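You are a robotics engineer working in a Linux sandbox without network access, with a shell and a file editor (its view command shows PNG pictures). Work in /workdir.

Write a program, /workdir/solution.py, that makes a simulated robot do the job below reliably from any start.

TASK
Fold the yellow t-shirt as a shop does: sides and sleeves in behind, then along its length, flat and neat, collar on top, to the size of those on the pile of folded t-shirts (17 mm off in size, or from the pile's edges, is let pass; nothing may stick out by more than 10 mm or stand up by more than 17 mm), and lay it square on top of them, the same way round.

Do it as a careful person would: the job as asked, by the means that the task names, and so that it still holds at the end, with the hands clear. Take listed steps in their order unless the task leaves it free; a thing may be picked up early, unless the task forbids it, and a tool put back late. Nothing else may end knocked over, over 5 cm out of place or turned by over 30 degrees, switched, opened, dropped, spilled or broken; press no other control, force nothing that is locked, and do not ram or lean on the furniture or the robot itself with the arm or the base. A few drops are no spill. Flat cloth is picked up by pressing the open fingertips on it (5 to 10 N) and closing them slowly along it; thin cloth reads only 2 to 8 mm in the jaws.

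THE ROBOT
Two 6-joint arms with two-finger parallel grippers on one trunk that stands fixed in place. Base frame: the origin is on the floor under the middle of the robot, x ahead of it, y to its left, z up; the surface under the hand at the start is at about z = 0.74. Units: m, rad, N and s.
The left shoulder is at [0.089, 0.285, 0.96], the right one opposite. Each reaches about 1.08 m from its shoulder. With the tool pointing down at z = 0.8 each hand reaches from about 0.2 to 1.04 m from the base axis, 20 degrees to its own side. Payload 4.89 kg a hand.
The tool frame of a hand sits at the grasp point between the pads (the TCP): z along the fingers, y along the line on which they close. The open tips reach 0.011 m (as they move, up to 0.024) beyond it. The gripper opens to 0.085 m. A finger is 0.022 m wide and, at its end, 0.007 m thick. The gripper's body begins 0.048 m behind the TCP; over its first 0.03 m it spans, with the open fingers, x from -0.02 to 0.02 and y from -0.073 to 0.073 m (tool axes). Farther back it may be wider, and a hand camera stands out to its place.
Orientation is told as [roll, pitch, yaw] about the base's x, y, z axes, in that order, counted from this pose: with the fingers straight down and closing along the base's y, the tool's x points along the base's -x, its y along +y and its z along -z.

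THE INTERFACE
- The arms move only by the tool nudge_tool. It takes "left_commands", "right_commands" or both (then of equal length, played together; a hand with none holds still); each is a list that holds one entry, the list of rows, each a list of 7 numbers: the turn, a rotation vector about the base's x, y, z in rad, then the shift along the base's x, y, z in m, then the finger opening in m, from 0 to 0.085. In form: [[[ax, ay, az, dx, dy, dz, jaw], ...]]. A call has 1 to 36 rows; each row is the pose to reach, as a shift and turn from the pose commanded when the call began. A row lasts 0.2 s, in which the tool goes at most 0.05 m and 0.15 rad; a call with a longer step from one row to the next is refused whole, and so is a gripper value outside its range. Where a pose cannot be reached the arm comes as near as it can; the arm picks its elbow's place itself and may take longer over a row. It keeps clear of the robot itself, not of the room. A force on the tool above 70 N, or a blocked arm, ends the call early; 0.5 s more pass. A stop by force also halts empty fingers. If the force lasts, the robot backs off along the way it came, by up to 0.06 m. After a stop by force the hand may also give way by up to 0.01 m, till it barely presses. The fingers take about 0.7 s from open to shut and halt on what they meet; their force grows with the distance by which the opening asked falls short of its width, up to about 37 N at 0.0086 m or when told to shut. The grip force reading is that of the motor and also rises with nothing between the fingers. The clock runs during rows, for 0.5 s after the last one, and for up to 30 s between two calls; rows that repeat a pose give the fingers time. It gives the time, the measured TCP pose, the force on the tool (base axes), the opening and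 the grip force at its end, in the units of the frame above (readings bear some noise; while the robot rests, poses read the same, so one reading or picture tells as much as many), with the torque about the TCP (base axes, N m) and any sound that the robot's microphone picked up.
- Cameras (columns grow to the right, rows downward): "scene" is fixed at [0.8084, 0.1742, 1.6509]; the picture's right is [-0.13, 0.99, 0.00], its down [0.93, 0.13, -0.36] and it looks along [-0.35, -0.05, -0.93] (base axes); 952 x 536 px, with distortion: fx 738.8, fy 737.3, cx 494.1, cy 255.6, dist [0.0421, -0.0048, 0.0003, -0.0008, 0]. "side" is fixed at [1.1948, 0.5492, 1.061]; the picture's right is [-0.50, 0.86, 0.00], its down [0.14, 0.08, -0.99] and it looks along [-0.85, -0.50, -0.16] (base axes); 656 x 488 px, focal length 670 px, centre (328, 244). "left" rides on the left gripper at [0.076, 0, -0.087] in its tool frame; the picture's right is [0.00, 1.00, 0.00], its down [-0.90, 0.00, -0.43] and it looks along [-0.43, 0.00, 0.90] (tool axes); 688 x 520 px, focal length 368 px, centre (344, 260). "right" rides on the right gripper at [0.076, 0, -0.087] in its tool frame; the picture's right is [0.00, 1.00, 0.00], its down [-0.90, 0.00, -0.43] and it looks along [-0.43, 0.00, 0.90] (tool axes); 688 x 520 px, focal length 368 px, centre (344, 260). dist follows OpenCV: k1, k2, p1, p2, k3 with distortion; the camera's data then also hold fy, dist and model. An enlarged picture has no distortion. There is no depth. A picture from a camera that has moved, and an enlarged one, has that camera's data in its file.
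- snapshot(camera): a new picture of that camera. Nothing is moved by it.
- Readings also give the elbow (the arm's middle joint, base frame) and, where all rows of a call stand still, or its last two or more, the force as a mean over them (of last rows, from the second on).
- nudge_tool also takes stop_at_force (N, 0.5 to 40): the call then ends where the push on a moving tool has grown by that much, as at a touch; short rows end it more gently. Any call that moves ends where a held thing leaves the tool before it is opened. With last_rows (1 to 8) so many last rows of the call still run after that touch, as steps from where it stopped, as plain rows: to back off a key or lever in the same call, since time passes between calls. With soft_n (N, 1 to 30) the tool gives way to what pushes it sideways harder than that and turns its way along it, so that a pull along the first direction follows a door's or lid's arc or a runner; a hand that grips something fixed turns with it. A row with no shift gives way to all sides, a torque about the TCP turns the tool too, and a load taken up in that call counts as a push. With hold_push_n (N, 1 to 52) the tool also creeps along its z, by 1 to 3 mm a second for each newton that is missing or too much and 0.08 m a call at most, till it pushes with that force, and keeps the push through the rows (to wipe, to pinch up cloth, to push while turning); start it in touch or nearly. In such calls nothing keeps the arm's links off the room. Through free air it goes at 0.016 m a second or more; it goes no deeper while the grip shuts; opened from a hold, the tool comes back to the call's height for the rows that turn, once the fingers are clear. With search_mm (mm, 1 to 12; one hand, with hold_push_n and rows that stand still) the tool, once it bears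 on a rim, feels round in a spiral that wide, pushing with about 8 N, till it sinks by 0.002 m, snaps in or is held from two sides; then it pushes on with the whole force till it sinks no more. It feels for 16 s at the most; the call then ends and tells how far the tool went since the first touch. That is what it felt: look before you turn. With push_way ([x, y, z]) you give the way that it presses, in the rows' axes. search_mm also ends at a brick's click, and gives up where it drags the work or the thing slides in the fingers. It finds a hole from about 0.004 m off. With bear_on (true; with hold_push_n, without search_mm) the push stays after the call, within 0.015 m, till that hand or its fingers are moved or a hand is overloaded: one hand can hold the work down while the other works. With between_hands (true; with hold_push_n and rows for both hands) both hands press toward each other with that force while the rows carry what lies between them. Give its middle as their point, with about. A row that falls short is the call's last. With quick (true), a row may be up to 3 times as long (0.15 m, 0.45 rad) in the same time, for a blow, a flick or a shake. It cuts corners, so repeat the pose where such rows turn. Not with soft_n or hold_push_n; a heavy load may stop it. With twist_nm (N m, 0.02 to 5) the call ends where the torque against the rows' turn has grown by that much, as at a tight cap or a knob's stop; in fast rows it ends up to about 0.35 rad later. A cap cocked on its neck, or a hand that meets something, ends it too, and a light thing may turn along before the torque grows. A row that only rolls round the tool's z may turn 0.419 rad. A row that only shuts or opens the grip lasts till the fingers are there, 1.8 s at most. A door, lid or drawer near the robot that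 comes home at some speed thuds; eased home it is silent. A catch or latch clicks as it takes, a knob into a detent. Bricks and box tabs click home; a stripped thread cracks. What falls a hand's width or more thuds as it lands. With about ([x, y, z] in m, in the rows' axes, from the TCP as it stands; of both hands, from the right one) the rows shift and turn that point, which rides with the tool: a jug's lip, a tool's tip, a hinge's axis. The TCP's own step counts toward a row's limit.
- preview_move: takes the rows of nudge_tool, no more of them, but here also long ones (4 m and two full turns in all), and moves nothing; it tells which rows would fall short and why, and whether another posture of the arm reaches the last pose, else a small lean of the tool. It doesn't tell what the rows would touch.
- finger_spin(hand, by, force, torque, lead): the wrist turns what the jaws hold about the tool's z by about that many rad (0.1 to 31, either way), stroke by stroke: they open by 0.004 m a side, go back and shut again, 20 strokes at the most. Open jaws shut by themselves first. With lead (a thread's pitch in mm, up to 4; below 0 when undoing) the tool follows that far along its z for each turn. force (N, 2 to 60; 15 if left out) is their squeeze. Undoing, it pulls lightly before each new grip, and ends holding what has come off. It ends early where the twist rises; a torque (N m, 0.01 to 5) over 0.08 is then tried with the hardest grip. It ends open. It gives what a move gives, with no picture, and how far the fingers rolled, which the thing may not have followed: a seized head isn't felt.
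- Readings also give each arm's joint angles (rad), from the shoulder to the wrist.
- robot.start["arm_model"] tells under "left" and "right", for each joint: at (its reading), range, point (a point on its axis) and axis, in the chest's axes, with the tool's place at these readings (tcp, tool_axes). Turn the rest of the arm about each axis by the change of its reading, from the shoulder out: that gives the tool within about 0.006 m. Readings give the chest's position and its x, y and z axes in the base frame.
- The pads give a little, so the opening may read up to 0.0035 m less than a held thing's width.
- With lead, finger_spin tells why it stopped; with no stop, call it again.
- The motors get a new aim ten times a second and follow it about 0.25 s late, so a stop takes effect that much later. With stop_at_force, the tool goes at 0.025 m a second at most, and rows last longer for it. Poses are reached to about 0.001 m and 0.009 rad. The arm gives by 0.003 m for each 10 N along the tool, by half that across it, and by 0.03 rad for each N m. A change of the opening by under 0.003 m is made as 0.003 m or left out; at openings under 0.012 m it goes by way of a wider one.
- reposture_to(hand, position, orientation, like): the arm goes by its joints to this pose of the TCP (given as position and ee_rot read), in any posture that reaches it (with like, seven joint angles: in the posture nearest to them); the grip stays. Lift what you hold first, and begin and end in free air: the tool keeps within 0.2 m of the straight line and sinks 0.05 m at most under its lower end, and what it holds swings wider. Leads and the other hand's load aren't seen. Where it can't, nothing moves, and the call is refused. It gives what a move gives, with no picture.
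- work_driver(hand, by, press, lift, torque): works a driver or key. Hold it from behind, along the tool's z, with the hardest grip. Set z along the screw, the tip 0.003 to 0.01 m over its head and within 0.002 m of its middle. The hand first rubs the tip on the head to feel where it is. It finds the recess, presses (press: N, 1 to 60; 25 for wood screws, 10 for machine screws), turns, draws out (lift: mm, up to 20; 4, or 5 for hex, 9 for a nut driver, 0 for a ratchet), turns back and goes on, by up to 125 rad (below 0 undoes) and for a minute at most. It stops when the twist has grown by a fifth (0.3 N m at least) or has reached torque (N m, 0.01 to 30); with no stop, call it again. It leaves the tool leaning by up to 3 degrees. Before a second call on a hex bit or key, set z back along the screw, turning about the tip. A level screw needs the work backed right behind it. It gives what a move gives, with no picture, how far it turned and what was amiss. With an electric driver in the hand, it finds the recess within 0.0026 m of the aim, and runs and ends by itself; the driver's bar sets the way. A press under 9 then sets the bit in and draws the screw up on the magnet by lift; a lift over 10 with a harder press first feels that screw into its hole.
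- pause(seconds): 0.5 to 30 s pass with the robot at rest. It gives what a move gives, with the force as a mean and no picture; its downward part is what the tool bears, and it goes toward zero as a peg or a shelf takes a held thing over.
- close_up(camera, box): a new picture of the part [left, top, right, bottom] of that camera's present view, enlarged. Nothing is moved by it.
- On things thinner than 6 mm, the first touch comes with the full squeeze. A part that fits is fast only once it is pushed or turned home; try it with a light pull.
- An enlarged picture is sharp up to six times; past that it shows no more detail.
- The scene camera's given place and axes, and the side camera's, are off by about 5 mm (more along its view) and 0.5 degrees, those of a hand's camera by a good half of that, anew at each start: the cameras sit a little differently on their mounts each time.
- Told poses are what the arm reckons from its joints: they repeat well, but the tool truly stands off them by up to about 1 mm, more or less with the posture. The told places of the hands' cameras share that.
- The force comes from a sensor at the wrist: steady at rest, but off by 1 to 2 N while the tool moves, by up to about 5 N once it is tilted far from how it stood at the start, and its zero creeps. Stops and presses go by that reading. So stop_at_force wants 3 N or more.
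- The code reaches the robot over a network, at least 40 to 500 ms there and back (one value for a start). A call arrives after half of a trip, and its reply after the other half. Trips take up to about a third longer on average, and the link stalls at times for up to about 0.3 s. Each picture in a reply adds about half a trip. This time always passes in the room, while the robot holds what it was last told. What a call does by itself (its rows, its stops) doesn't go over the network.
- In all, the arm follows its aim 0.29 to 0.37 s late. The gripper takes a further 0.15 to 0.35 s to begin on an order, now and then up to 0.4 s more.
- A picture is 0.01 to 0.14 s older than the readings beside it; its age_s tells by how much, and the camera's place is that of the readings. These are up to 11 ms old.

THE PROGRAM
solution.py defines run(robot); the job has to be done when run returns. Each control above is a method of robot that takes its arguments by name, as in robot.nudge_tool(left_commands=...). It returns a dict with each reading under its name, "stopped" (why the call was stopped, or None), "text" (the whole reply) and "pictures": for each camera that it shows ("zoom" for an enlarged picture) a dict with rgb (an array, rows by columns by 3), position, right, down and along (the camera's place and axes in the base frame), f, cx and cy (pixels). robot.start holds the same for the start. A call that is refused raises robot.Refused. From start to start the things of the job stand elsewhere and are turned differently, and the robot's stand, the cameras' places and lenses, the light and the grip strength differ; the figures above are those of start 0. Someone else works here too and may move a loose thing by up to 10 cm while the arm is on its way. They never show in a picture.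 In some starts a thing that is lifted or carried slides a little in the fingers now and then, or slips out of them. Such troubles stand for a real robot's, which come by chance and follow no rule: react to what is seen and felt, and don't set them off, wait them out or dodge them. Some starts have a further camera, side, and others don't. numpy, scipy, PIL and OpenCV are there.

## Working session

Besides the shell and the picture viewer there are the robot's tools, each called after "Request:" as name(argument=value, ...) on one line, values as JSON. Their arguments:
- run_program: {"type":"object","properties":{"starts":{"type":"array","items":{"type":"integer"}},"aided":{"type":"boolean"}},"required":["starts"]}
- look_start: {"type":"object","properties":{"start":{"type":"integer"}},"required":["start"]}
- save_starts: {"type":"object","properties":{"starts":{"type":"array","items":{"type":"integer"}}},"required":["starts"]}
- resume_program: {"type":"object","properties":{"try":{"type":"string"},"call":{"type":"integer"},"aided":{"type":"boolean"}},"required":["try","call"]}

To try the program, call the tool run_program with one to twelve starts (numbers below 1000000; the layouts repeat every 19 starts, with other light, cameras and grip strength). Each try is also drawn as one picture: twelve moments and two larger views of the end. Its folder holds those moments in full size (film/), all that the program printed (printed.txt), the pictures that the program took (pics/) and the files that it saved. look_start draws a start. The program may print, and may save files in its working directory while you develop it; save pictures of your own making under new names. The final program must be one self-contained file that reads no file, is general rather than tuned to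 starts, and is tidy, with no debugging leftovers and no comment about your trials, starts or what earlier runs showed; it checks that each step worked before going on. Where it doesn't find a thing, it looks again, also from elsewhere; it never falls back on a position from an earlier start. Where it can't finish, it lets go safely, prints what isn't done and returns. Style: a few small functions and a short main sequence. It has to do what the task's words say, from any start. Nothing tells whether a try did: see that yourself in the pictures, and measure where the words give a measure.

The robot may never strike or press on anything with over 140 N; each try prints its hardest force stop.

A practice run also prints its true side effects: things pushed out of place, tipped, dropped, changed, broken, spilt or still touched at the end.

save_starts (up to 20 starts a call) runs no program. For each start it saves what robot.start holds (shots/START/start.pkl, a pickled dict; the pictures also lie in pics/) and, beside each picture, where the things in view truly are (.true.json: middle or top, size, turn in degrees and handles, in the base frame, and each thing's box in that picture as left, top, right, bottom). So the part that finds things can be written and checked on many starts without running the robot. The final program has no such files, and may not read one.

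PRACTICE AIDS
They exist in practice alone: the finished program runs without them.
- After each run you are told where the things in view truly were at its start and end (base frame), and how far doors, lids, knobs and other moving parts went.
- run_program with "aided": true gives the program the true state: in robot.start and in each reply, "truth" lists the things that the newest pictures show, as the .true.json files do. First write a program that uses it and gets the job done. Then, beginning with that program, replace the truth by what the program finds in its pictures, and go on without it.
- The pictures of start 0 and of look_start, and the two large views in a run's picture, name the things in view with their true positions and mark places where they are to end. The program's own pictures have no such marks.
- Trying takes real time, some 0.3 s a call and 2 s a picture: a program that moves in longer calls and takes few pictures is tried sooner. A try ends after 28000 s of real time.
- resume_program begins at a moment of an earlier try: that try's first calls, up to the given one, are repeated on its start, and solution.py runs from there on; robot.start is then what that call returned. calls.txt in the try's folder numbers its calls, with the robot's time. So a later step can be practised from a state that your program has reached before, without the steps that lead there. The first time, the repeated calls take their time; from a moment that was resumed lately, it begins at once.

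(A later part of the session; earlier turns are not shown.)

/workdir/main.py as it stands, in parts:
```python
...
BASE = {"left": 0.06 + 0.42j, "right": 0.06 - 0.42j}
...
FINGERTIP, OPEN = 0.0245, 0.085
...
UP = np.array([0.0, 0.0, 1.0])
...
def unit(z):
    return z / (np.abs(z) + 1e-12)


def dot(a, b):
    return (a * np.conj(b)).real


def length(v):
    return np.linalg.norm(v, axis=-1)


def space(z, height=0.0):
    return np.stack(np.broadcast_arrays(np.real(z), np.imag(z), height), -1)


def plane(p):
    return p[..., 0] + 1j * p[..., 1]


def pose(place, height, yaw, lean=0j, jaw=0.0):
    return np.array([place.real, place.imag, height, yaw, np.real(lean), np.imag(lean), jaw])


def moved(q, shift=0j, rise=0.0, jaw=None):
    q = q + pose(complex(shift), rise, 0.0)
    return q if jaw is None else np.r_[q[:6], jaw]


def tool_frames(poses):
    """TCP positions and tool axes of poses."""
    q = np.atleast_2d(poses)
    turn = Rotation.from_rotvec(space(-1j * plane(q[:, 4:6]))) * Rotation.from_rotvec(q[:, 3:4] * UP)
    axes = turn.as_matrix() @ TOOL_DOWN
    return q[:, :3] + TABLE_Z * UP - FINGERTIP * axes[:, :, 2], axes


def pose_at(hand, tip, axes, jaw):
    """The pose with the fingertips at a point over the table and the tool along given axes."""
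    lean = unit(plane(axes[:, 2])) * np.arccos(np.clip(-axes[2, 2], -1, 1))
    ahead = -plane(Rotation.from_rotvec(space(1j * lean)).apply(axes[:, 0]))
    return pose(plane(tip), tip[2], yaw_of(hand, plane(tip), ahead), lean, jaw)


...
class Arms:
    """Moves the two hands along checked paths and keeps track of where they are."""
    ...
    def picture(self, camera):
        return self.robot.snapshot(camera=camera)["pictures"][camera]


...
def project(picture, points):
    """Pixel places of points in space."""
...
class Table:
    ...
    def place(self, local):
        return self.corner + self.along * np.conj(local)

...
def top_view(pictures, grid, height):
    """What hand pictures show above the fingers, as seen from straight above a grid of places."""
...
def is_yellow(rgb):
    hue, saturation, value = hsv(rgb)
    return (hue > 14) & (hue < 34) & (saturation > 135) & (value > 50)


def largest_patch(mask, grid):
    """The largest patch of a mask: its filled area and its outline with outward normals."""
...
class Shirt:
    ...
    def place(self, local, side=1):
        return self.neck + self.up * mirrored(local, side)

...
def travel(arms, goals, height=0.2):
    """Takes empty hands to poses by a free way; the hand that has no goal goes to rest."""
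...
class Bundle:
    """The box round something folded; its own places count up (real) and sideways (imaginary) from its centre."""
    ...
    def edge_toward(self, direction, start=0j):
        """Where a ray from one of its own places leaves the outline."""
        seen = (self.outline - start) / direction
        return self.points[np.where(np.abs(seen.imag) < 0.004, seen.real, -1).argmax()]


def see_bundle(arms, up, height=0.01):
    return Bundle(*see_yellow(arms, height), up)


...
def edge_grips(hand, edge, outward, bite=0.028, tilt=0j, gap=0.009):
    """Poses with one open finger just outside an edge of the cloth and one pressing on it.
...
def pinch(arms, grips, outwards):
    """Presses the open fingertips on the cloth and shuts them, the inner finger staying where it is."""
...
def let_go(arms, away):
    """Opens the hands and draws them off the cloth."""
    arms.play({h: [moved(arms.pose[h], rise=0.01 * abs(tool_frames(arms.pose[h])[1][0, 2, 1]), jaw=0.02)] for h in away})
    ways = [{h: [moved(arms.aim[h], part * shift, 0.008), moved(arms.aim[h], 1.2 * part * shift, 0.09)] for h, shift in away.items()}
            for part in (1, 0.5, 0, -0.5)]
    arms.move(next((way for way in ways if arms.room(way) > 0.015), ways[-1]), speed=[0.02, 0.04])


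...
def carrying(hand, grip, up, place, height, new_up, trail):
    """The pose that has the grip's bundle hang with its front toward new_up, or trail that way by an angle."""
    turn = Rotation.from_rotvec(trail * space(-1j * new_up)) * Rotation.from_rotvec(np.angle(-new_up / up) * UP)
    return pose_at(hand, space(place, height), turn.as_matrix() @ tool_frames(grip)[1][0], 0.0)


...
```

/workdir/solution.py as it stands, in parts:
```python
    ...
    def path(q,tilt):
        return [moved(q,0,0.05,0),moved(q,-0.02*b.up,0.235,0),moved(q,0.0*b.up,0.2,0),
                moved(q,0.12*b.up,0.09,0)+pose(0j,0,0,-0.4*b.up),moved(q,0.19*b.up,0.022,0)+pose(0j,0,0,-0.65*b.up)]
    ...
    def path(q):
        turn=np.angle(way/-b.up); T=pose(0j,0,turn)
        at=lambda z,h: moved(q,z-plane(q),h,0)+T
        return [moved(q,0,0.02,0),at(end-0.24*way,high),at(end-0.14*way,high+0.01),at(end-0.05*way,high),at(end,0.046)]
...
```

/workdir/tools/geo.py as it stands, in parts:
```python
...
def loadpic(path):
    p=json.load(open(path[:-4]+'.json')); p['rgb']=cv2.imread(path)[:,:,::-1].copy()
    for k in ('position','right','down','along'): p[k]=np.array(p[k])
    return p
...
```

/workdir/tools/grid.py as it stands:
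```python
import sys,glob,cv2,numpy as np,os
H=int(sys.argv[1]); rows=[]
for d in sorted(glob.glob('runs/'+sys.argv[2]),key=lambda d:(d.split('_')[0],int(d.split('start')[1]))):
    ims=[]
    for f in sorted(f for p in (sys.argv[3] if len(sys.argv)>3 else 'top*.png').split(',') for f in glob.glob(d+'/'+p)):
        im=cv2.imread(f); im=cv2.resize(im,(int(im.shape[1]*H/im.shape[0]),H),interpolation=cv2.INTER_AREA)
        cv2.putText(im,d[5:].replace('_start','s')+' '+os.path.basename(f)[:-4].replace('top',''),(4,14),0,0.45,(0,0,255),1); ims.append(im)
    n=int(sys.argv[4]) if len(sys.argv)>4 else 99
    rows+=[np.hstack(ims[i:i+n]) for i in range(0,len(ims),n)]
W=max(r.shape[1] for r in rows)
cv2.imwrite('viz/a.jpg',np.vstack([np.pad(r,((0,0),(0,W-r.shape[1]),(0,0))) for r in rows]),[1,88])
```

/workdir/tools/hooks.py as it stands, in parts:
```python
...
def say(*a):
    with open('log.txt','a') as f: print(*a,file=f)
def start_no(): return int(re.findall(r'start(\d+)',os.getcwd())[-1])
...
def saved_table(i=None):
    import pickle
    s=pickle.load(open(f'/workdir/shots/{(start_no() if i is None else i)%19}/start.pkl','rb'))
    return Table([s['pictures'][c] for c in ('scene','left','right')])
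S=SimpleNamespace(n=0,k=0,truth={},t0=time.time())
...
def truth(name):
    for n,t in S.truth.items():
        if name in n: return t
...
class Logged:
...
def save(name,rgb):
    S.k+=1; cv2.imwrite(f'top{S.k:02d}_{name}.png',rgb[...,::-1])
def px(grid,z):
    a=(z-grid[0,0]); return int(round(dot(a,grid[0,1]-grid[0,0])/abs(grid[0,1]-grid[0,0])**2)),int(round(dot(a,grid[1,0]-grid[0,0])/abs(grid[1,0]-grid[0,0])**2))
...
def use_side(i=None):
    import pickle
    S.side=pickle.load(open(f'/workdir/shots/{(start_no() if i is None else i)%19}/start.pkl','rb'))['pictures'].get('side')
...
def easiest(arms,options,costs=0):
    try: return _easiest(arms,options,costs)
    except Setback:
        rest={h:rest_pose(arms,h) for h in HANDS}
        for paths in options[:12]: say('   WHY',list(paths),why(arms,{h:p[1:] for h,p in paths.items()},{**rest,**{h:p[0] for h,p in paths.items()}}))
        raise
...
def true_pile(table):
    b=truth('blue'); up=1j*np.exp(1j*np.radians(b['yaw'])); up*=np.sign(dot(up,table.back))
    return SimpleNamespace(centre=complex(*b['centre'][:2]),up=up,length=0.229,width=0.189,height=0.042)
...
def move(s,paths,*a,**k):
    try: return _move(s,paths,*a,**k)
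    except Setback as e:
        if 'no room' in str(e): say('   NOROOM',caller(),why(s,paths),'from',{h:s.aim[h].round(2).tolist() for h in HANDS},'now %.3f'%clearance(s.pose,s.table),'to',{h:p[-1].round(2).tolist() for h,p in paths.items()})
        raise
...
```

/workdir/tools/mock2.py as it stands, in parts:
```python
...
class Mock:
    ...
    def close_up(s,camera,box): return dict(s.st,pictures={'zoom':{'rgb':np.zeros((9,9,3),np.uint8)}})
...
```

View /workdir/viz/a.jpg

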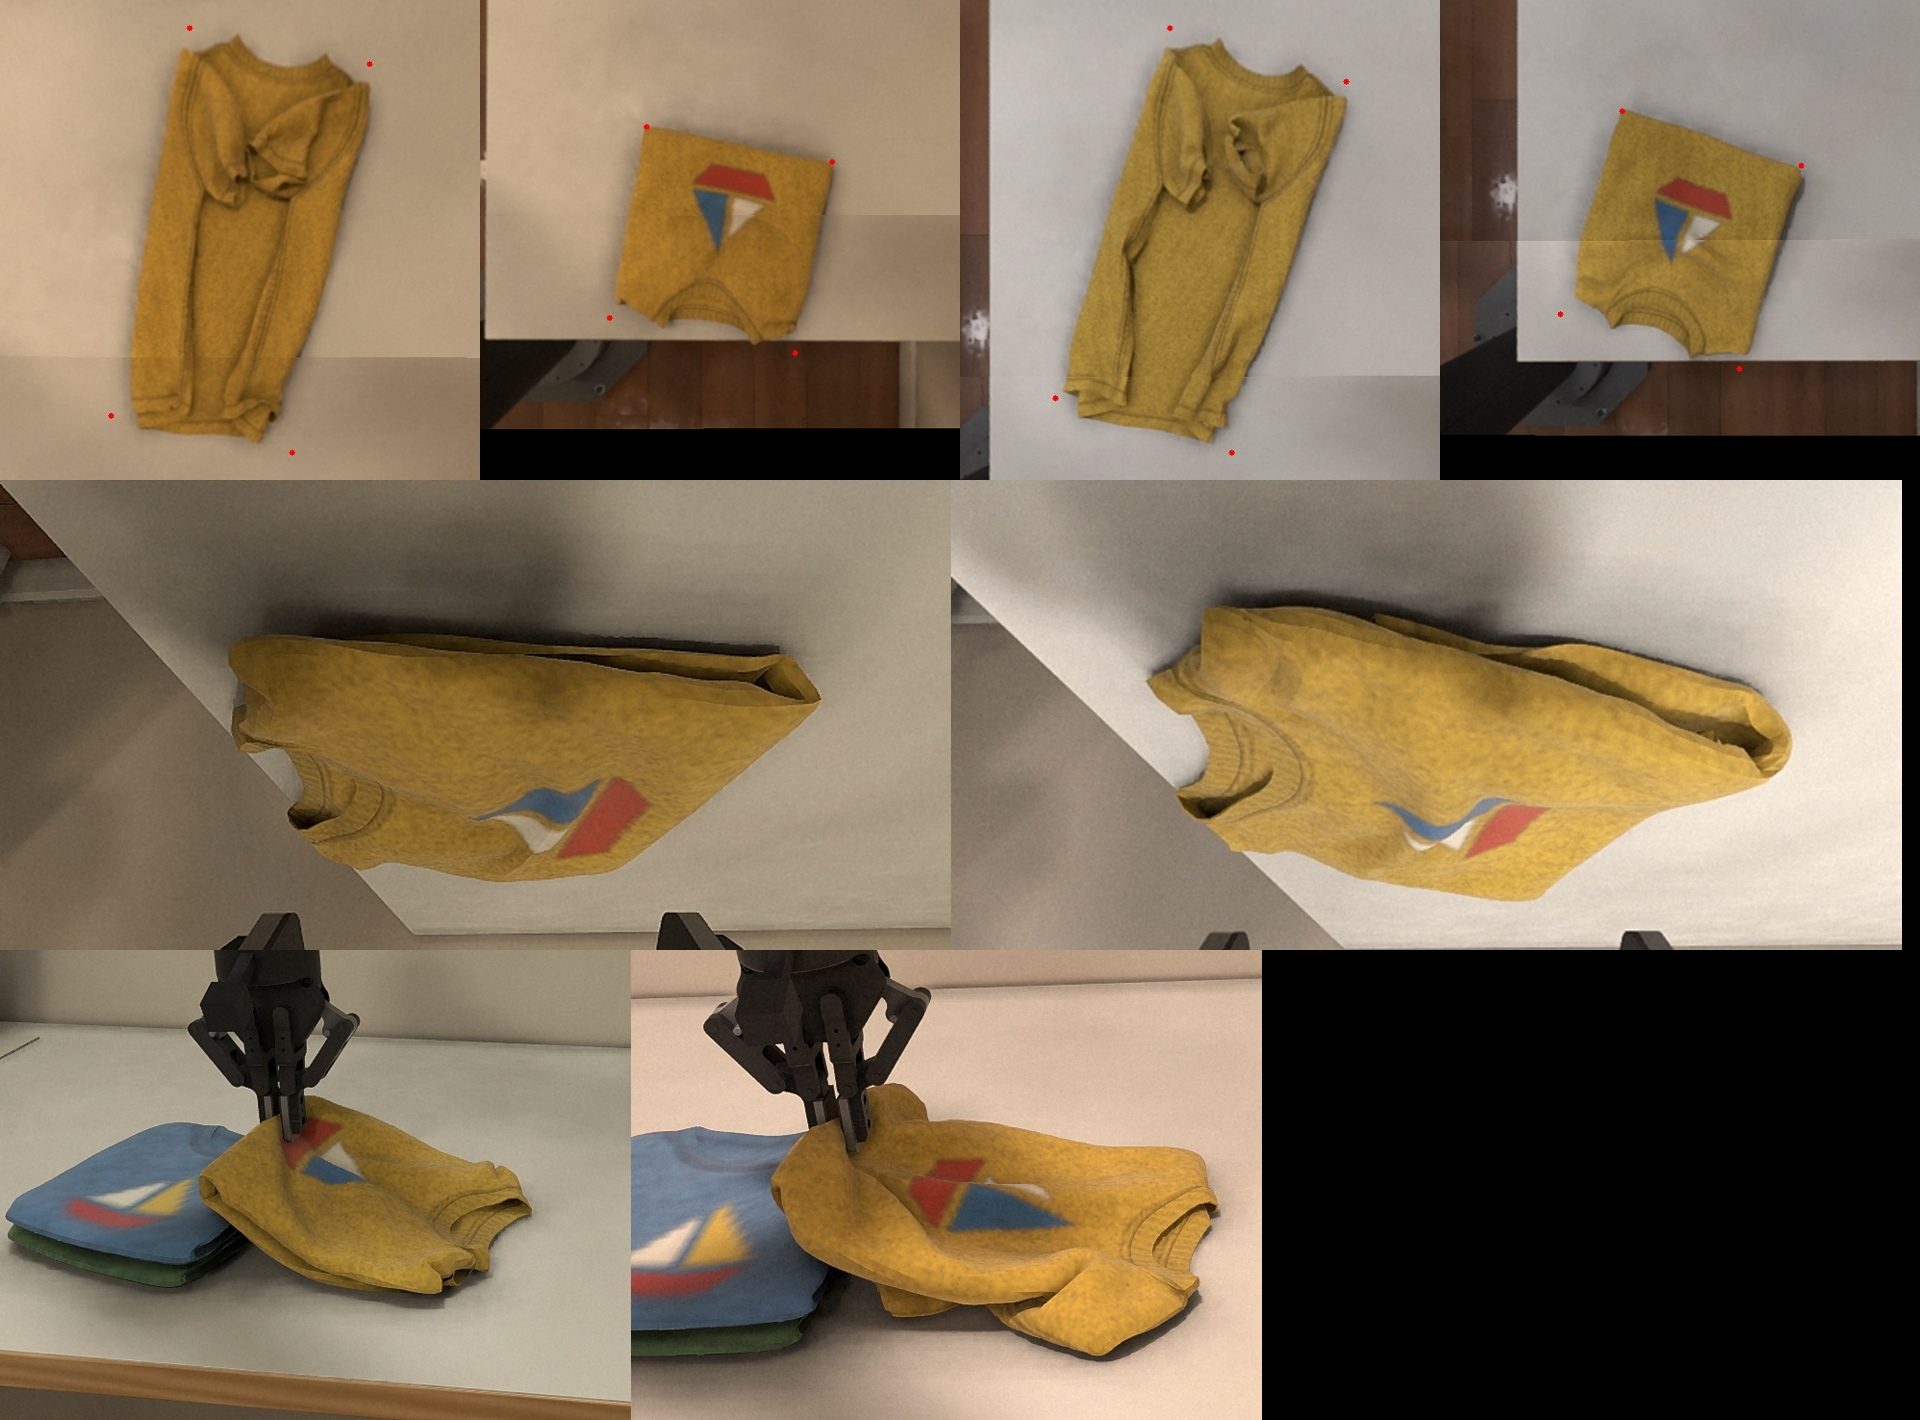

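```bash
cd /workdir; python3 - <<'E'
import cv2,glob,numpy as np
ims=[]
for p in ['018_start0/top02','018_start0/top03','018_start1/top03','018_start19/top03','019_start0/top03','019_start0/top04','019_start0/top05','019_start1/top03','019_start14/top03','019_start15/top03','019_start19/top03','019_start38/top03']:
    im=cv2.imread(glob.glob('runs/'+p+'*')[0]); h=cv2.cvtColor(im,cv2.COLOR_BGR2HSV); m=(h[...,0]>14)&(h[...,0]<34)&(h[...,1]>135)
    ys,xs=np.nonzero(m); x,y=int(np.median(xs)),int(np.median(ys))
    im=np.pad(im,((300,300),(300,300),(0,0)))[y+20:y+540,x+10:x+590].copy(); cv2.putText(im,p,(4,18),0,0.6,(0,0,255),1); ims.append(im)
cv2.imwrite('viz/a.jpg',np.vstack([np.hstack(ims[i:i+4]) for i in (0,4,8)]),[1,90])
E
grep -h "pinch<lay_out\|lay_out" runs/019_start0/log.txt | cut -c1-220 | sed -n 8,18p
```

```text
[12 t=30.7 w=343] let_go<lay_out | l [0.7323, 0.2614, 0.8632] F[-0.7, -0.6, 0.0] j0.0204 | r [0.8824, -0.0939, 0.8667] F[-0.5, -0.1, 0.0] j0.0196 
[17 t=43.9 w=364] travel<pinch<lay_out | l [0.4844, -0.0428, 0.8726] F[-0.3, -0.1, 0.3] j0.0368 | r [0.8021, -0.1421, 0.8732] F[-0.3, 0.1, 0.3] j0.0368 
[18 t=46.0 w=373] pinch<lay_out | l [0.4849, -0.0433, 0.764] F[-0.5, 0.2, 3.6] j0.0368 | r [0.8024, -0.142, 0.7641] F[0.0, 0.1, 1.8] j0.0368 
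[19 t=48.3 w=395] pinch<lay_out | l [0.4982, -0.0305, 0.7659] F[-1.5, -1.6, 5.2] j0.0032 | r [0.7979, -0.1237, 0.7662] F[0.7, -1.6, 4.9] j0.002 
[20 t=52.2 w=430] lay_out | l [0.3503, -0.084, 1.1524] F[-0.2, -1.0, 0.0] j0.0024 | r [0.5624, -0.3361, 1.1539] F[-0.5, 0.7, -1.2] j0.002 
[21 t=55.0 w=449] lay_out | l [0.3379, -0.0701, 1.1521] F[0.7, -1.9, -0.5] j0.0024 | r [0.5743, -0.3512, 1.1529] F[-1.6, 1.3, -0.7] j0.002 
[22 t=58.4 w=474] lay_out | l [0.6545, 0.1926, 0.7727] F[0.6, -3.1, -0.3] j0.0024 | r [0.8781, -0.0883, 0.7763] F[-1.5, 1.4, -0.3] j0.002 
[23 t=60.4 w=491] let_go<lay_out | l [0.6549, 0.1923, 0.7774] F[-0.7, -1.2, -0.6] j0.0204 | r [0.878, -0.0895, 0.7788] F[-0.2, 0.0, -0.4] j0.02 
[24 t=62.3 w=499] let_go<lay_out | l [0.6685, 0.2325, 0.867] F[-0.7, -1.2, -0.5] j0.0204 | r [0.9104, -0.1131, 0.8681] F[0.8, -0.6, -0.4] j0.02 
[29 t=76.9 w=521] travel<pinch<lay_out | l [0.6548, 0.1731, 0.873] F[-0.2, -0.4, 0.4] j0.0368 | r [0.8763, -0.0634, 0.8731] F[-0.1, 0.0, 0.3] j0.0368 
[30 t=79.0 w=528] pinch<lay_out | l [0.6551, 0.1728, 0.7643] F[0.2, 0.0, 2.5] j0.0368 | r [0.8776, -0.0629, 0.7641] F[0.4, -0.2, 2.1] j0.0368 
```

View /workdir/viz/a.jpg

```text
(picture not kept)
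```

```bash
cd /workdir; for r in 018_start0 018_start14 018_start38 019_start1 019_start14 019_start15 019_start19 019_start38; do echo $r $(grep -B1 "SHIRT\|BUNDLE" runs/$r/log.txt | grep -o "top 0\.[0-9]*\|SHIRT\|BUNDLE [0-9. x]*" | tr '\n' ' '); done; python3 - <<'E'
import sys,json,glob,pickle; sys.path[:0]=['/workdir','/workdir/tools']
from main import *
print(json.dumps(json.load(open(glob.glob('/workdir/shots/0/pics/*scene.true.json')[0])))[:2500])
E
sed -n 1,16p tools/piles.py
```

```text
018_start0 top 0.813 SHIRT top 0.778 SHIRT top 0.761 SHIRT top 0.779 BUNDLE 0.412 x 0.258 top 0.779 BUNDLE 0.413 x 0.210 top 0.798 BUNDLE 0.236 x 0.195
018_start14 top 0.813 SHIRT top 0.779 SHIRT top 0.764 SHIRT top 0.776 BUNDLE 0.429 x 0.272 top 0.785 BUNDLE 0.427 x 0.217 top 0.8 BUNDLE 0.237 x 0.196
018_start38 top 0.813 SHIRT top 0.766 SHIRT top 0.757 SHIRT top 0.768 SHIRT top 0.771 BUNDLE 0.415 x 0.264 top 0.775 BUNDLE 0.416 x 0.199 top 0.787 BUNDLE 0.357 x 0.188 top 0.787 SHIRT
019_start1 top 0.813 SHIRT top 0.778 SHIRT top 0.773 SHIRT top 0.773 BUNDLE 0.411 x 0.256 top 0.78 BUNDLE 0.420 x 0.200 top 0.779 BUNDLE 0.230 x 0.202
019_start14 top 0.813 SHIRT top 0.774 SHIRT top 0.775 SHIRT top 0.778 BUNDLE 0.411 x 0.260 top 0.778 BUNDLE 0.422 x 0.197 top 0.784 BUNDLE 0.240 x 0.197 top 0.784 BUNDLE 0.263 x 0.198 top 0.784 SHIRT
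019_start15 top 0.813 SHIRT top 0.775 SHIRT top 0.773 SHIRT top 0.773 BUNDLE 0.417 x 0.257 top 0.78 BUNDLE 0.429 x 0.200 top 0.777 BUNDLE 0.211 x 0.204
019_start19 top 0.813 SHIRT top 0.788 SHIRT top 0.77 SHIRT top 0.772 BUNDLE 0.419 x 0.253 top 0.776 BUNDLE 0.427 x 0.188 top 0.791 BUNDLE 0.238 x 0.191 top 0.786 BUNDLE 0.247 x 0.193
019_start38 top 0.813 SHIRT top 0.774 SHIRT top 0.77 SHIRT top 0.764 SHIRT top 0.777 SHIRT top 0.775 BUNDLE 0.408 x 0.261 top 0.796 BUNDLE 0.420 x 0.195 top 0.78 BUNDLE 0.241 x 0.216
{"time_s": 0.0, "things": [{"name": "yellow t-shirt", "centre": [0.686, 0.063, 0.766], "corners": [[0.622, 0.161, 0.745], [0.588, 0.041, 0.771], [0.706, -0.071, 0.747], [0.782, 0.126, 0.748]], "top_z": 0.813, "own_corners": [[0.696, 0.046, 0.741], [0.706, 0.113, 0.741], [0.712, 0.154, 0.745], [0.691, -0.036, 0.741]], "lies_open": 0.24, "neck": [0.759, 0.152, 0.741], "box": [302, 333, 519, 510]}, {"name": "folded blue t-shirt", "centre": [0.931, 0.26, 0.771], "size": [0.189, 0.229, 0.021], "yaw": -137.0, "tilt": 0, "foot_top_z": [0.761, 0.782]}]}
import sys,glob,json,pickle,re; sys.path[:0]=['/workdir/tools','/workdir']
from main import *
def pile_truth(i):
    out={}
    for f in glob.glob(f'/workdir/shots/{i}/pics/*.true.json'):
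        for t in json.load(open(f))['things']: out[t['name']]=t
    return out
if __name__=='__main__':
  for i in range(19):
    s=pickle.load(open(f'shots/{i}/start.pkl','rb')); T=Table([s['pictures'][c] for c in ('scene','left','right')])
    t=pile_truth(i); b=t.get('folded blue t-shirt'); y=t['yellow t-shirt']
    lb={h:np.round(T.local(BASE[h]),2) for h in HANDS}
    if not b: print(i,'no pile',lb,list(t)); continue
    c=complex(*b['centre'][:2]); up=1j*np.exp(1j*np.radians(b['yaw'])); up*=np.sign(dot(up,T.back))
    h=min(HANDS,key=lambda h:abs(c-BASE[h]))
    print(i,lb,'pile',np.round(T.local(c),3),'turn %.0f'%np.degrees(np.angle(up/T.back)),h,'centre %.2f collar %.2f fold %.2f'%tuple(abs(c+k*up-BASE[h]) for k in (0,.115,-.115)),'angle to arm %.0f'%np.degrees(np.angle(up/(c-BASE[h]))),'other %.2f'%abs(c-BASE[OTHER[h]]),'heap',np.round(T.local(complex(*y['centre'][:2])),2))
```

```bash
cd /workdir; sed -n 52,66p runs/019_start15/calls.txt | cut -c1-150; python3 tools/piles.py | cut -c1-260; grep -n "\[5[4-9]\|\[6[0-2]" runs/019_start15/log.txt | cut -c1-120
```

```text
52 123.2 s nudge_tool
53 124.9 s nudge_tool
54 126.4 s nudge_tool
55 131.0 s nudge_tool
56 131.2 s snapshot
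57 132.9 s nudge_tool
58 133.0 s snapshot
59 138.2 s nudge_tool
60 138.4 s snapshot
61 141.5 s nudge_tool
62 143.3 s nudge_tool
63 145.3 s nudge_tool
64 150.0 s nudge_tool
65 150.2 s close_up
66 152.1 s nudge_tool
0 {'left': np.complex128(0.16-0.46j), 'right': np.complex128(-0.44+0.14j)} pile (0.66+0.272j) turn -2 left centre 0.89 collar 0.98 fold 0.80 angle to arm -37 other 1.11 heap (0.35+0.24j)
1 {'left': np.complex128(0.15-0.5j), 'right': np.complex128(-0.44+0.09j)} pile (0.714+0.192j) turn 7 left centre 0.89 collar 0.99 fold 0.80 angle to arm -32 other 1.16 heap (0.39+0.22j)
2 no pile {'left': np.complex128(0.16-0.46j), 'right': np.complex128(-0.44+0.13j)} ['yellow t-shirt']
3 no pile {'left': np.complex128(0.16-0.51j), 'right': np.complex128(-0.44+0.08j)} ['yellow t-shirt']
4 no pile {'left': np.complex128(0.14-0.5j), 'right': np.complex128(-0.45+0.1j)} ['yellow t-shirt']
5 no pile {'left': np.complex128(-0.17-0.63j), 'right': np.complex128(-0.17+0.21j)} ['yellow t-shirt']
6 no pile {'left': np.complex128(-0.17-0.37j), 'right': np.complex128(-0.17+0.47j)} ['yellow t-shirt']
7 no pile {'left': np.complex128(-0.17-0.47j), 'right': np.complex128(-0.17+0.37j)} ['yellow t-shirt']
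8 no pile {'left': np.complex128(-0.23-0.67j), 'right': np.complex128(-0.23+0.17j)} ['yellow t-shirt']
9 no pile {'left': np.complex128(-0.17-0.67j), 'right': np.complex128(-0.17+0.17j)} ['yellow t-shirt']
10 no pile {'left': np.complex128(0.14-0.45j), 'right': np.complex128(-0.45+0.15j)} ['yellow t-shirt']
11 {'left': np.complex128(0.16-0.55j), 'right': np.complex128(-0.44+0.04j)} pile (0.644+0.181j) turn -14 left centre 0.88 collar 0.96 fold 0.81 angle to arm -48 other 1.09 heap (0.32+0.25j)
12 no pile {'left': np.complex128(0.16-0.55j), 'right': np.complex128(-0.44+0.04j)} ['yellow t-shirt']
13 no pile {'left': np.complex128(0.16-0.55j), 'right': np.complex128(-0.44+0.04j)} ['yellow t-shirt']
14 {'left': np.complex128(0.14-0.35j), 'right': np.complex128(-0.45+0.25j)} pile (0.64+0.288j) turn -13 left centre 0.81 collar 0.89 fold 0.74 angle to arm -50 other 1.09 heap (0.38+0.14j)
15 {'left': np.complex128(0.16-0.47j), 'right': np.complex128(-0.44+0.13j)} pile (0.671+0.18j) turn -16 left centre 0.83 collar 0.90 fold 0.77 angle to arm -54 other 1.11 heap (0.35+0.13j)
16 {'left': np.complex128(0.15-0.56j), 'right': np.complex128(-0.45+0.03j)} pile (0.65+0.166j) turn 15 left centre 0.89 collar 0.99 fold 0.78 angle to arm -20 other 1.11 heap (0.33+0.18j)
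17 no pile {'left': np.complex128(0.16-0.55j), 'right': np.complex128(-0.44+0.04j)} ['yellow t-shirt']
18 no pile {'left': np.complex128(-0.23-0.67j), 'right': np.complex128(-0.23+0.17j)} ['yellow t-shirt']
72:[54 t=126.4 w=987] let_go<fold<fold_top_over | l [0.3892, -0.1153, 0.8817] F[-0.7, 0.0, 1.1] j0.0201 | r [0.4718, -0.
73:[55 t=131.0 w=995] travel<survey<see_yellow | l [0.4072, 0.6585, 1.0838] F[-0.9, 0.6, -0.1] j0.0852 | r [0.639, -0.05
74:[56] snapshot {'camera': 'right'} survey<see_yellow<see_bundle
76:[57 t=132.9 w=1000] travel<survey<see_yellow | l [0.4073, 0.6584, 1.0841] F[-0.2, 0.4, 0.0] j0.0852 | r [0.6303, -0.0
77:[58] snapshot {'camera': 'right'} survey<see_yellow<see_bundle
80:[59 t=138.2 w=1010] travel<oblique | l [0.4577, -0.0316, 0.8576] F[-0.6, 0.2, 0.3] j0.0852 | r [0.4073, -0.6561, 1.08
81:[60] snapshot {'camera': 'left'} oblique
83:[61 t=141.5 w=1017] travel<pinch<drag | l [0.611, -0.0628, 0.8711] F[-0.5, 0.3, 0.0] j0.0485 | r [0.4073, -0.6562, 1.
84:[62 t=143.3 w=1032] pinch<drag | l [0.6115, -0.0631, 0.7638] F[-1.4, 1.5, 6.8] j0.0491 
```

```bash
cd /workdir; cat >> tools/hooks.py <<'E'
def saved_pile(table,i=None):
    import glob,json
    for f in glob.glob(f'/workdir/shots/{(start_no() if i is None else i)%19}/pics/*.true.json'):
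        for t in json.load(open(f))['things']: S.truth.setdefault(t['name'],t)
    return true_pile(table)
def side_at(robot,place,z,size=0.22):
    p=S.side; c,r=project(p,space(np.array([place]),z)); w=p['f']*size/length(space(place,z)-p['position']); H,W=p['rgb'].shape[:2]
    box=[int(np.clip(c[0]-w,0,W-20)),int(np.clip(r[0]-w*.75,0,H-20)),int(np.clip(c[0]+w,20,W)),int(np.clip(r[0]+w*.75,20,H))]
    try: save('side',robot.close_up(camera='side',box=box)['pictures']['zoom']['rgb'])
    except robot.Refused as e: say('refused',e)
def old_view(run,numbers,table,height):
    import geo
    grid=table.place(np.add.outer(np.arange(0.9,-0.1,-0.001),1j*np.arange(-0.08,0.72,0.001)))
    view=top_view([geo.loadpic(f) for f in numbers],grid,height)
    return view,grid,largest_patch(is_yellow(view),grid)
def pile_view(arms,hand,pile,height=0.06):
    way=unit(pile.centre-BASE[hand]); travel(arms,{hand:pose(pile.centre-0.03*way,0.27,np.angle(way),0.2*way,OPEN)}); p=arms.picture(hand)
    grid=pile.centre+pile.up*np.add.outer(np.arange(0.2,-0.2,-0.0007),1j*np.arange(0.2,-0.2,-0.0007))
    im=top_view([p],grid,height); c=[px(grid,pile.centre+pile.up*(a*.1145+1j*b*.0945)) for a,b in ((1,1),(1,-1),(-1,-1),(-1,1))]
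    cv2.polylines(im,[np.array(c)],True,(255,0,0),1); save('onpile',im)
    b=truth('blue'); say('   BLUE moved %.3f'%abs(complex(*b['centre'][:2])-pile.centre),'yellow',truth('yellow')['centre'],truth('yellow')['top_z'])
E
cat > solution.py <<'E'
import sys; sys.path.insert(0,'/workdir/tools')
from hooks import *
def paths(hand,grip,up,pile,hang,trail):
    edge=pile.centre+pile.length/2*pile.up
    lift=[moved(grip,0.05*hang*up,0.3*hang,0.0),moved(grip,0.35*hang*up,0.75*hang,0.0),moved(grip,0.6*hang*up,hang+0.03,0.0)]
    lay=[carrying(hand,grip,up,edge-x*hang*pile.up,pile.height+h*hang,pile.up,trail*t) for x,h,t in
         ((-0.2,1.2,0),(-0.2,0.88,0),(0.17,0.83,0.2),(0.5,0.6,0.5),(0.78,0.33,0.8),(1,0.1,1))]
    return lift+[moved(lift[-1],rise=pile.height)]+lay
def run(robot):
    robot=Logged(robot); use_side(); arms=Arms(robot,saved_table()); pile=saved_pile(arms.table)
    b=see_bundle(arms,-arms.table.along,0.02); bite=0.036; edge=b.edge_toward(-1); options=[]; hang=b.length-bite
    for q in edge_grips('left',edge,-b.up,bite,0j,0.012):
        held=moved(q,(bite+0.012)/2*b.up,jaw=0.0); options.append({'left':[q]+paths('left',held,b.up,pile,hang,0.95)})
    p=options[main.easiest(arms,options)]['left']
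    pinch(arms,{'left':p[0]},{'left':-b.up})
    for a,c in ((1,4),(4,7),(7,9),(9,11)):
        arms.move({'left':p[a:c]},0.035); side_at(robot,plane(arms.pose['left']),0.74+arms.pose['left'][2]/2+0.02)
    let_go(arms,{'left':-0.05*pile.up}); pile_view(arms,'left',pile); side_at(robot,pile.centre,0.79,0.16)
E
python3 tools/mock2.py 15 "019_start15/pics/07[0-9]_right.png"; ls runs/019_start15/pics | grep png | tr '\n' ' '
```

```text
begin Sat Dec 26 05:37:43 2026
   BUNDLE 0.208 x 0.202 extent [-0.105 -0.103  0.104]
   BLUE moved 0.000 yellow [0.617, 0.132, 0.766] 0.813
clock 26.2
000_left.png 000_right.png 000_scene.png 000_side.png 002_right.png 004_right.png 018_right.png 021_right.png 035_right.png 037_right.png 048_right.png 050_right.png 061_right.png 063_right.png 074_right.png 076_right.png 079_left.png 085_zoom.png 090_left.png 093_left.png 
```

Request:
resume_program(try="019_start15", call=60, aided=true)

```text
start 15: the program ran to its end; ended at 175 s after 20 calls; force stops 0; side effects: none; picture: runs/020_start15/film.png
truly, at the start (base frame, m): yellow t-shirt middle [0.617, 0.132, 0.766], its own corners (two of the hem, then the upper outer ends) [[0.622, 0.114, 0.741], [0.649, 0.176, 0.741], [0.665, 0.214, 0.745], [0.597, 0.035, 0.741]], the middle of its top edge [0.71, 0.2, 0.741], 24% lying open; folded blue t-shirt middle [0.882, 0.325, 0.771], turned -151.0 degrees; folded green t-shirt middle [0.889, 0.318, 0.75], turned -153.0 degrees
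truly, at the end (base frame, m): yellow t-shirt middle [0.902, 0.29, 0.8], its own corners (two of the hem, then the upper outer ends) [[0.893, 0.157, 0.777], [0.986, 0.242, 0.793], [0.933, 0.299, 0.808], [0.874, 0.165, 0.746]], the middle of its top edge [0.946, 0.247, 0.783], 27% lying open; folded blue t-shirt middle [0.882, 0.325, 0.771], turned -151.0 degrees; folded green t-shirt middle [0.889, 0.318, 0.75], turned -153.0 degrees; cotton reel middle [1.025, 0.522, 0.758], turned 45.0 degrees; needle case middle [1.093, 0.47, 0.768], turned 45.0 degrees; plastic bobbin middle [0.977, 0.574, 0.746], turned 45.0 degrees; cotton reel middle [1.066, 0.563, 0.758], turned 45.0 degrees; plastic bobbin middle [1.017, 0.614, 0.746], turned 45.0 degrees; brass thimble middle [1.128, 0.519, 0.751], turned 45.0 degrees
```

```bash
cd /workdir; python3 tools/grid.py 480 '020_*' 'top*.png' 4; grep -v "   K" runs/020_*/log.txt | cut -c1-220
```

```text
begin Sat Dec 26 05:48:01 2026
[1 t=143.8 w=579] travel<survey<see_yellow | l [0.4075, 0.6556, 1.0843] F[-0.6, 0.4, 0.1] j0.0852 | r [0.6396, -0.0599, 1.1634] F[-0.1, -0.6, 0.3] j0.0852 
[2] snapshot {'camera': 'right'} survey<see_yellow<see_bundle
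[3 t=146.6 w=583] travel<survey<see_yellow | l [0.4069, 0.6562, 1.0841] F[-0.4, 0.7, 0.4] j0.0852 | r [0.6308, -0.0682, 1.1641] F[0.4, 0.2, -0.4] j0.0852 
[4] snapshot {'camera': 'right'} survey<see_yellow<see_bundle
   BUNDLE 0.206 x 0.202 extent [-0.104 -0.102  0.103]
[5 t=152.9 w=590] travel<pinch | l [0.611, -0.068, 0.8705] F[-0.4, 0.7, 0.0] j0.0473 | r [0.4064, -0.6581, 1.0851] F[0.2, 0.0, -0.4] j0.0852 
[6 t=154.7 w=597] pinch | l [0.6117, -0.0681, 0.7637] F[-0.9, 2.2, 6.1] j0.0476 
[7 t=156.7 w=617] pinch | l [0.593, -0.082, 0.7678] F[0.9, 1.1, 8.8] j0.0048 
[8 t=158.9 w=637]  | l [0.5067, -0.1386, 0.9614] F[-0.3, 0.9, -1.0] j0.0044 
[9] close_up {'camera': 'side', 'box': [424, 179, 656, 415]} side_at
[10 t=163.7 w=678]  | l [0.9499, 0.1946, 0.9573] F[-0.3, 0.4, 0.1] j0.0044 
[11] close_up {'camera': 'side', 'box': [53, 161, 334, 371]} side_at
[12 t=165.9 w=708]  | l [0.8913, 0.3079, 0.9072] F[0.4, -0.5, 0.1] j0.0044 
[13] close_up {'camera': 'side', 'box': [0, 190, 297, 419]} side_at
[14 t=167.9 w=750]  | l [0.8456, 0.3907, 0.8147] F[-0.1, -0.7, 0.7] j0.0044 
[15] close_up {'camera': 'side', 'box': [0, 236, 264, 476]} side_at
[16 t=169.8 w=785] let_go | l [0.8456, 0.3905, 0.8221] F[-0.6, 0.0, 0.2] j0.0204 
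[17 t=171.6 w=801] let_go | l [0.8164, 0.4432, 0.9117] F[0.3, 0.0, -0.2] j0.0204 
[18 t=174.2 w=806] travel<pile_view | l [0.8476, 0.3284, 1.0348] F[-0.5, 0.4, -0.3] j0.0852 | r [0.4061, -0.6583, 1.0851] F[0.0, -0.3, -0.4] j0.0852 
[19] snapshot {'camera': 'left'} pile_view
   BLUE moved 0.000 yellow [0.902, 0.29, 0.8] 0.84
[20] close_up {'camera': 'side', 'box': [21, 256, 244, 424]} side_at
```

View /workdir/viz/a.jpg

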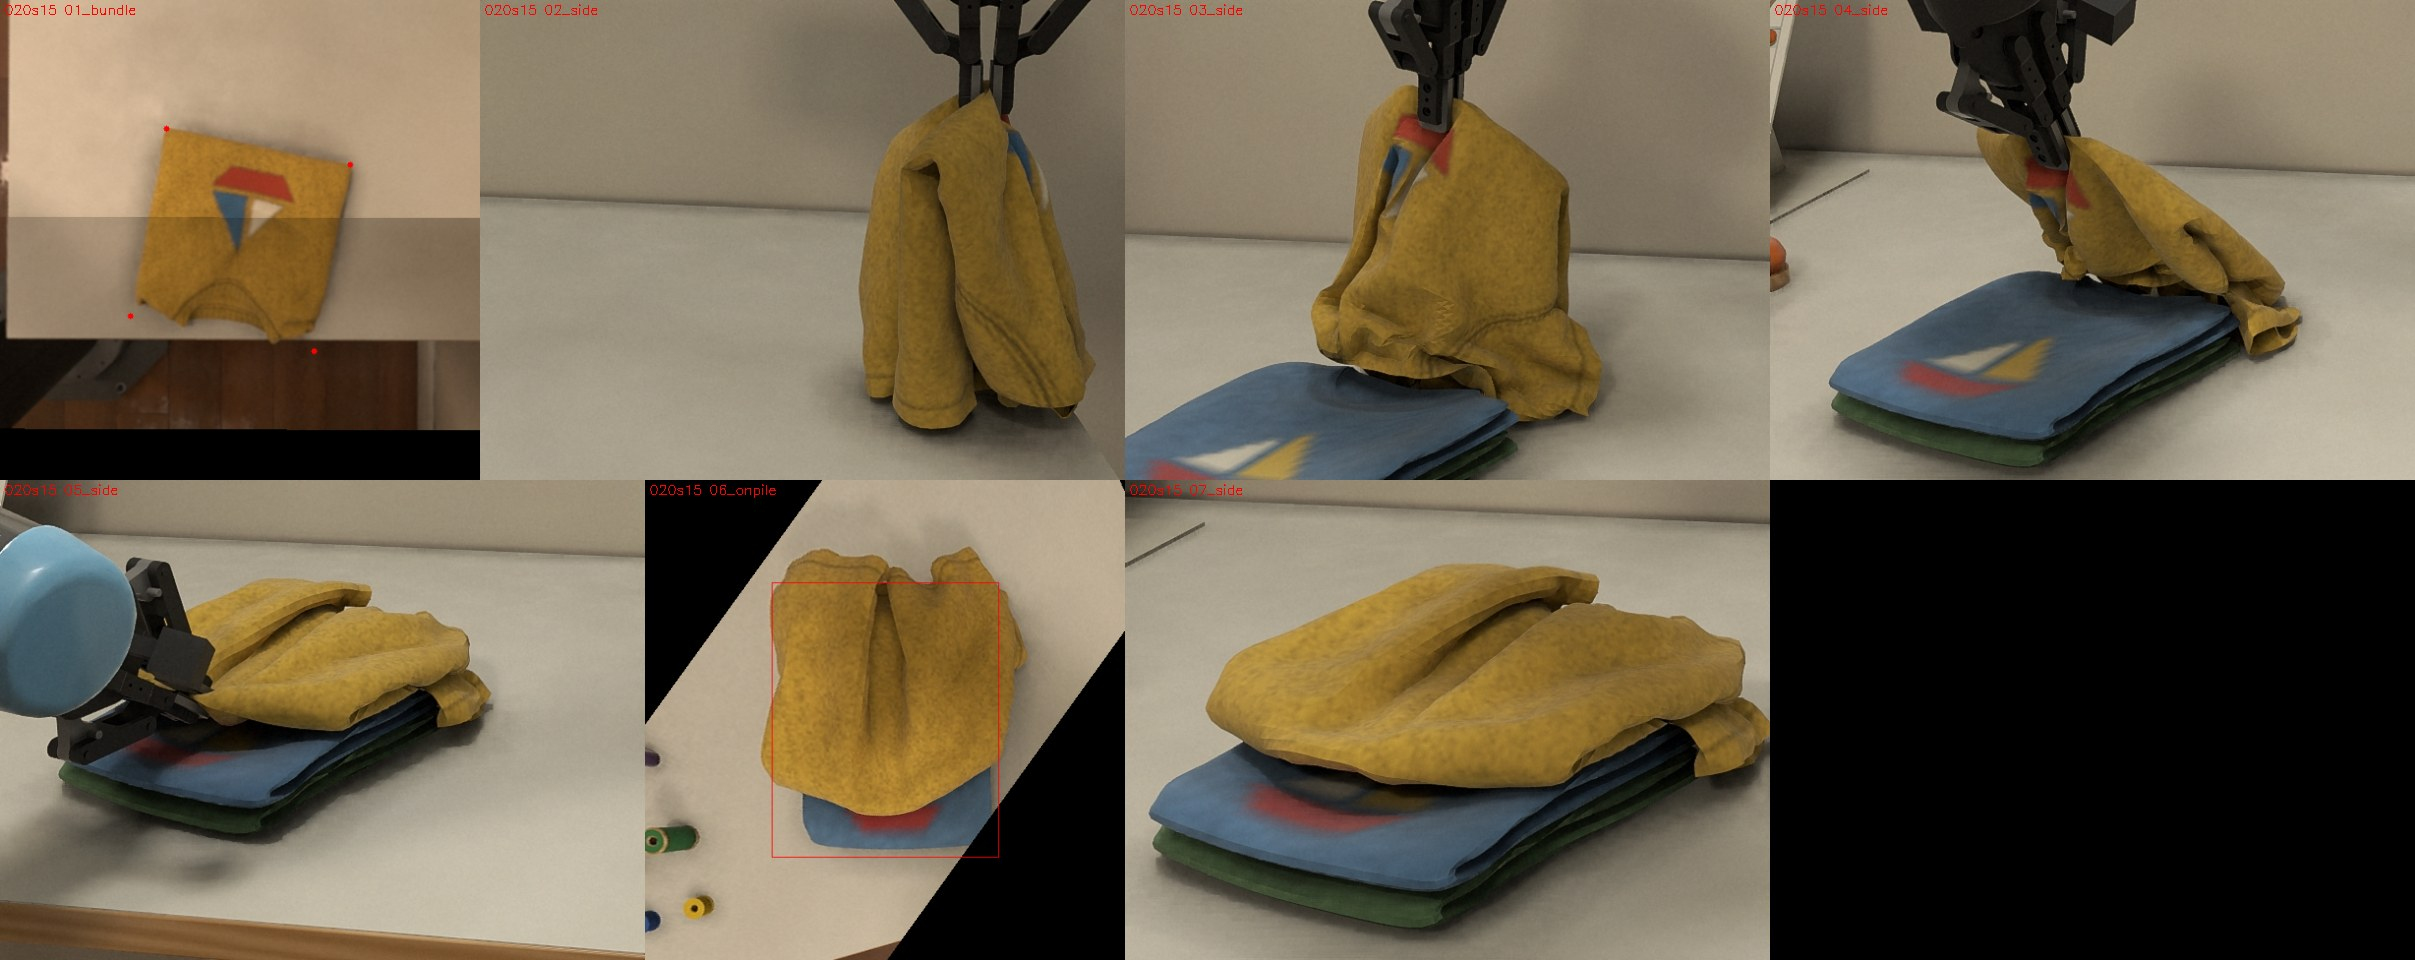

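```bash
cd /workdir
cat > tools/tow.py <<'E'
from hooks import *
def towed(hand,grip,heading0,place,height,heading,trail=0.0):
    turn=Rotation.from_rotvec(trail*space(1j*heading))*Rotation.from_rotvec(np.angle(heading/heading0)*UP)
    return pose_at(hand,space(place,height),turn.as_matrix()@tool_frames(grip)[1][0],0.0)
def pivot(axle,h0,h1,L):
    a=np.angle(h1/h0); n=1+int(abs(a)/0.3)
    return [(axle+L*h0*np.exp(1j*a*k/n),h0*np.exp(1j*a*k/n)) for k in range(1,n+1)]
def tow_test(robot,arms,b,pile,local,final,high,bite,L=0.13,trail=0.0,hand='left',runup=0.3):
    h0=b.up*local; edge=b.edge_toward(local); half=abs(edge-b.centre); hf=pile.up*local
    hc=hf*np.exp(1j*final)
    end=pile.centre+(half-bite)*hf; axle_end=end-L*hf; options=[]
    def path(q):
        axle=plane(q)-L*h0; mid=axle_end-runup*hc; h1=unit(mid-axle) if abs(mid-axle)>0.06 else hc
        low=pivot(axle,h0,h1,L)+[(mid+L*h1,h1)]+pivot(mid,h1,hc,L)
        P=[moved(q,0,0.015,0)]+[towed(hand,q,h0,z,0.018,h) for z,h in low]
        top=axle_end+L*hc
        Q=[towed(hand,q,h0,top-d*hc,h,hc,trail) for d,h in ((0.24,0.6*high),(0.2,high),(0.13,high+0.01))]
        R=[towed(hand,q,h0,top-d*hc,h,hc,trail) for d,h in ((0.07,high+0.005),(0.0,0.065))]
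        T=[towed(hand,q,h0,z,0.06,h,trail) for z,h in pivot(axle_end,hc,hf,L)]+[towed(hand,q,h0,end,0.05,hf,trail)]
        return P,Q,R,T
    for q in edge_grips(hand,edge,h0,bite,0j,0.012):
        options.append({hand:[q]+sum(path(moved(q,-(bite+0.012)/2*h0,jaw=0.0)),[])})
    q=options[main.easiest(arms,options)][hand][0]
    pinch(arms,{hand:q},{hand:h0})
    for part in path(arms.pose[hand]):
        arms.move({hand:part},0.03); side_at(robot,plane(arms.pose[hand])-0.05*hc,0.79,0.2)
    let_go(arms,{hand:0.02*hf}); pile_view(arms,hand,pile); side_at(robot,pile.centre,0.79,0.16)
E
cat > solution.py <<'E'
import sys; sys.path.insert(0,'/workdir/tools')
from tow import *
def run(robot):
    robot=Logged(robot); use_side(); arms=Arms(robot,saved_table()); pile=saved_pile(arms.table)
    b=Bundle(*old_view('',['/workdir/runs/019_start15/pics/07%d_right.png'%k for k in (4,6)],arms.table,0.02),-arms.table.along)
    tow_test(robot,arms,b,pile,1j*np.sign(dot(1j*pile.up,arms.table.along)),0.0,0.085,0.045)
E
python3 tools/mock2.py 15 "019_start15/pics/07[0-9]_right.png"; grep "^\[" /tmp/runs/999_start15/log.txt | cut -c1-120
```

```text
begin Sat Dec 26 05:54:19 2026
   BUNDLE 0.208 x 0.202 extent [-0.105 -0.103  0.104]
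   BLUE moved 0.000 yellow [0.617, 0.132, 0.766] 0.813
clock 24.4
[1 t=4.5 w=0] travel<pinch<tow_test | l [0.5852, -0.1893, 0.8693] F[0.0, 0.0, 0.0] j0.056999999999999995 | r [0.4066, -0
[2 t=6.2 w=0] pinch<tow_test | l [0.5852, -0.1893, 0.7593] F[0.0, 0.0, 0.0] j0.056999999999999995 
[3 t=8.1 w=0] pinch<tow_test | l [0.5692, -0.1657, 0.764] F[0.0, 0.0, 0.0] j0.004 
[4 t=14.8 w=0] tow_test | l [0.6697, 0.2073, 0.7825] F[0.0, 0.0, 0.0] j0.004 
[5] close_up {'camera': 'side', 'box': [165, 255, 495, 488]} side_at<tow_test
[6 t=16.9 w=0] tow_test | l [0.8184, 0.2897, 0.8595] F[0.0, 0.0, 0.0] j0.004 
[7] close_up {'camera': 'side', 'box': [59, 242, 360, 468]} side_at<tow_test
[8 t=18.6 w=0] tow_test | l [0.9321, 0.3528, 0.8295] F[0.0, 0.0, 0.0] j0.004 
[9] close_up {'camera': 'side', 'box': [0, 235, 268, 444]} side_at<tow_test
[10 t=19.5 w=0] tow_test | l [0.9321, 0.3528, 0.8145] F[0.0, 0.0, 0.0] j0.004 
[11] close_up {'camera': 'side', 'box': [0, 235, 268, 444]} side_at<tow_test
[12 t=20.4 w=0] let_go<tow_test | l [0.9321, 0.3528, 0.815] F[0.0, 0.0, 0.0] j0.02 
[13 t=21.9 w=1] let_go<tow_test | l [0.9512, 0.3645, 0.905] F[0.0, 0.0, 0.0] j0.02 
[14 t=24.4 w=1] travel<pile_view<tow_test | l [0.8474, 0.329, 1.034] F[0.0, 0.0, 0.0] j0.085 | r [0.4066, -0.6571, 1.084
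[15] snapshot {'camera': 'left'} pile_view<tow_test
[16] close_up {'camera': 'side', 'box': [21, 256, 244, 424]} side_at<tow_test
```

Request:
resume_program(try="019_start15", call=60, aided=true)

```text
start 15: the program ran to its end; ended at 169 s after 16 calls; force stops 0; side effects: none; picture: runs/021_start15/film.png
truly, at the start (base frame, m): yellow t-shirt middle [0.617, 0.132, 0.766], its own corners (two of the hem, then the upper outer ends) [[0.622, 0.114, 0.741], [0.649, 0.176, 0.741], [0.665, 0.214, 0.745], [0.597, 0.035, 0.741]], the middle of its top edge [0.71, 0.2, 0.741], 24% lying open; folded blue t-shirt middle [0.882, 0.325, 0.771], turned -151.0 degrees; folded green t-shirt middle [0.889, 0.318, 0.75], turned -153.0 degrees
truly, at the end (base frame, m): yellow t-shirt middle [0.863, 0.321, 0.788], its own corners (two of the hem, then the upper outer ends) [[0.931, 0.288, 0.796], [0.861, 0.239, 0.79], [0.829, 0.296, 0.803], [0.906, 0.325, 0.795]], the middle of its top edge [0.923, 0.241, 0.783], 27% lying open; folded blue t-shirt middle [0.907, 0.338, 0.771], turned -153.0 degrees; folded green t-shirt middle [0.899, 0.324, 0.75], turned -154.0 degrees; cotton reel middle [1.025, 0.522, 0.758], turned 45.0 degrees; needle case middle [1.093, 0.47, 0.768], turned 45.0 degrees; plastic bobbin middle [0.977, 0.574, 0.746], turned 45.0 degrees; cotton reel middle [1.066, 0.563, 0.758], turned 45.0 degrees; plastic bobbin middle [1.017, 0.614, 0.746], turned 45.0 degrees; brass thimble middle [1.128, 0.519, 0.751], turned 45.0 degrees
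```

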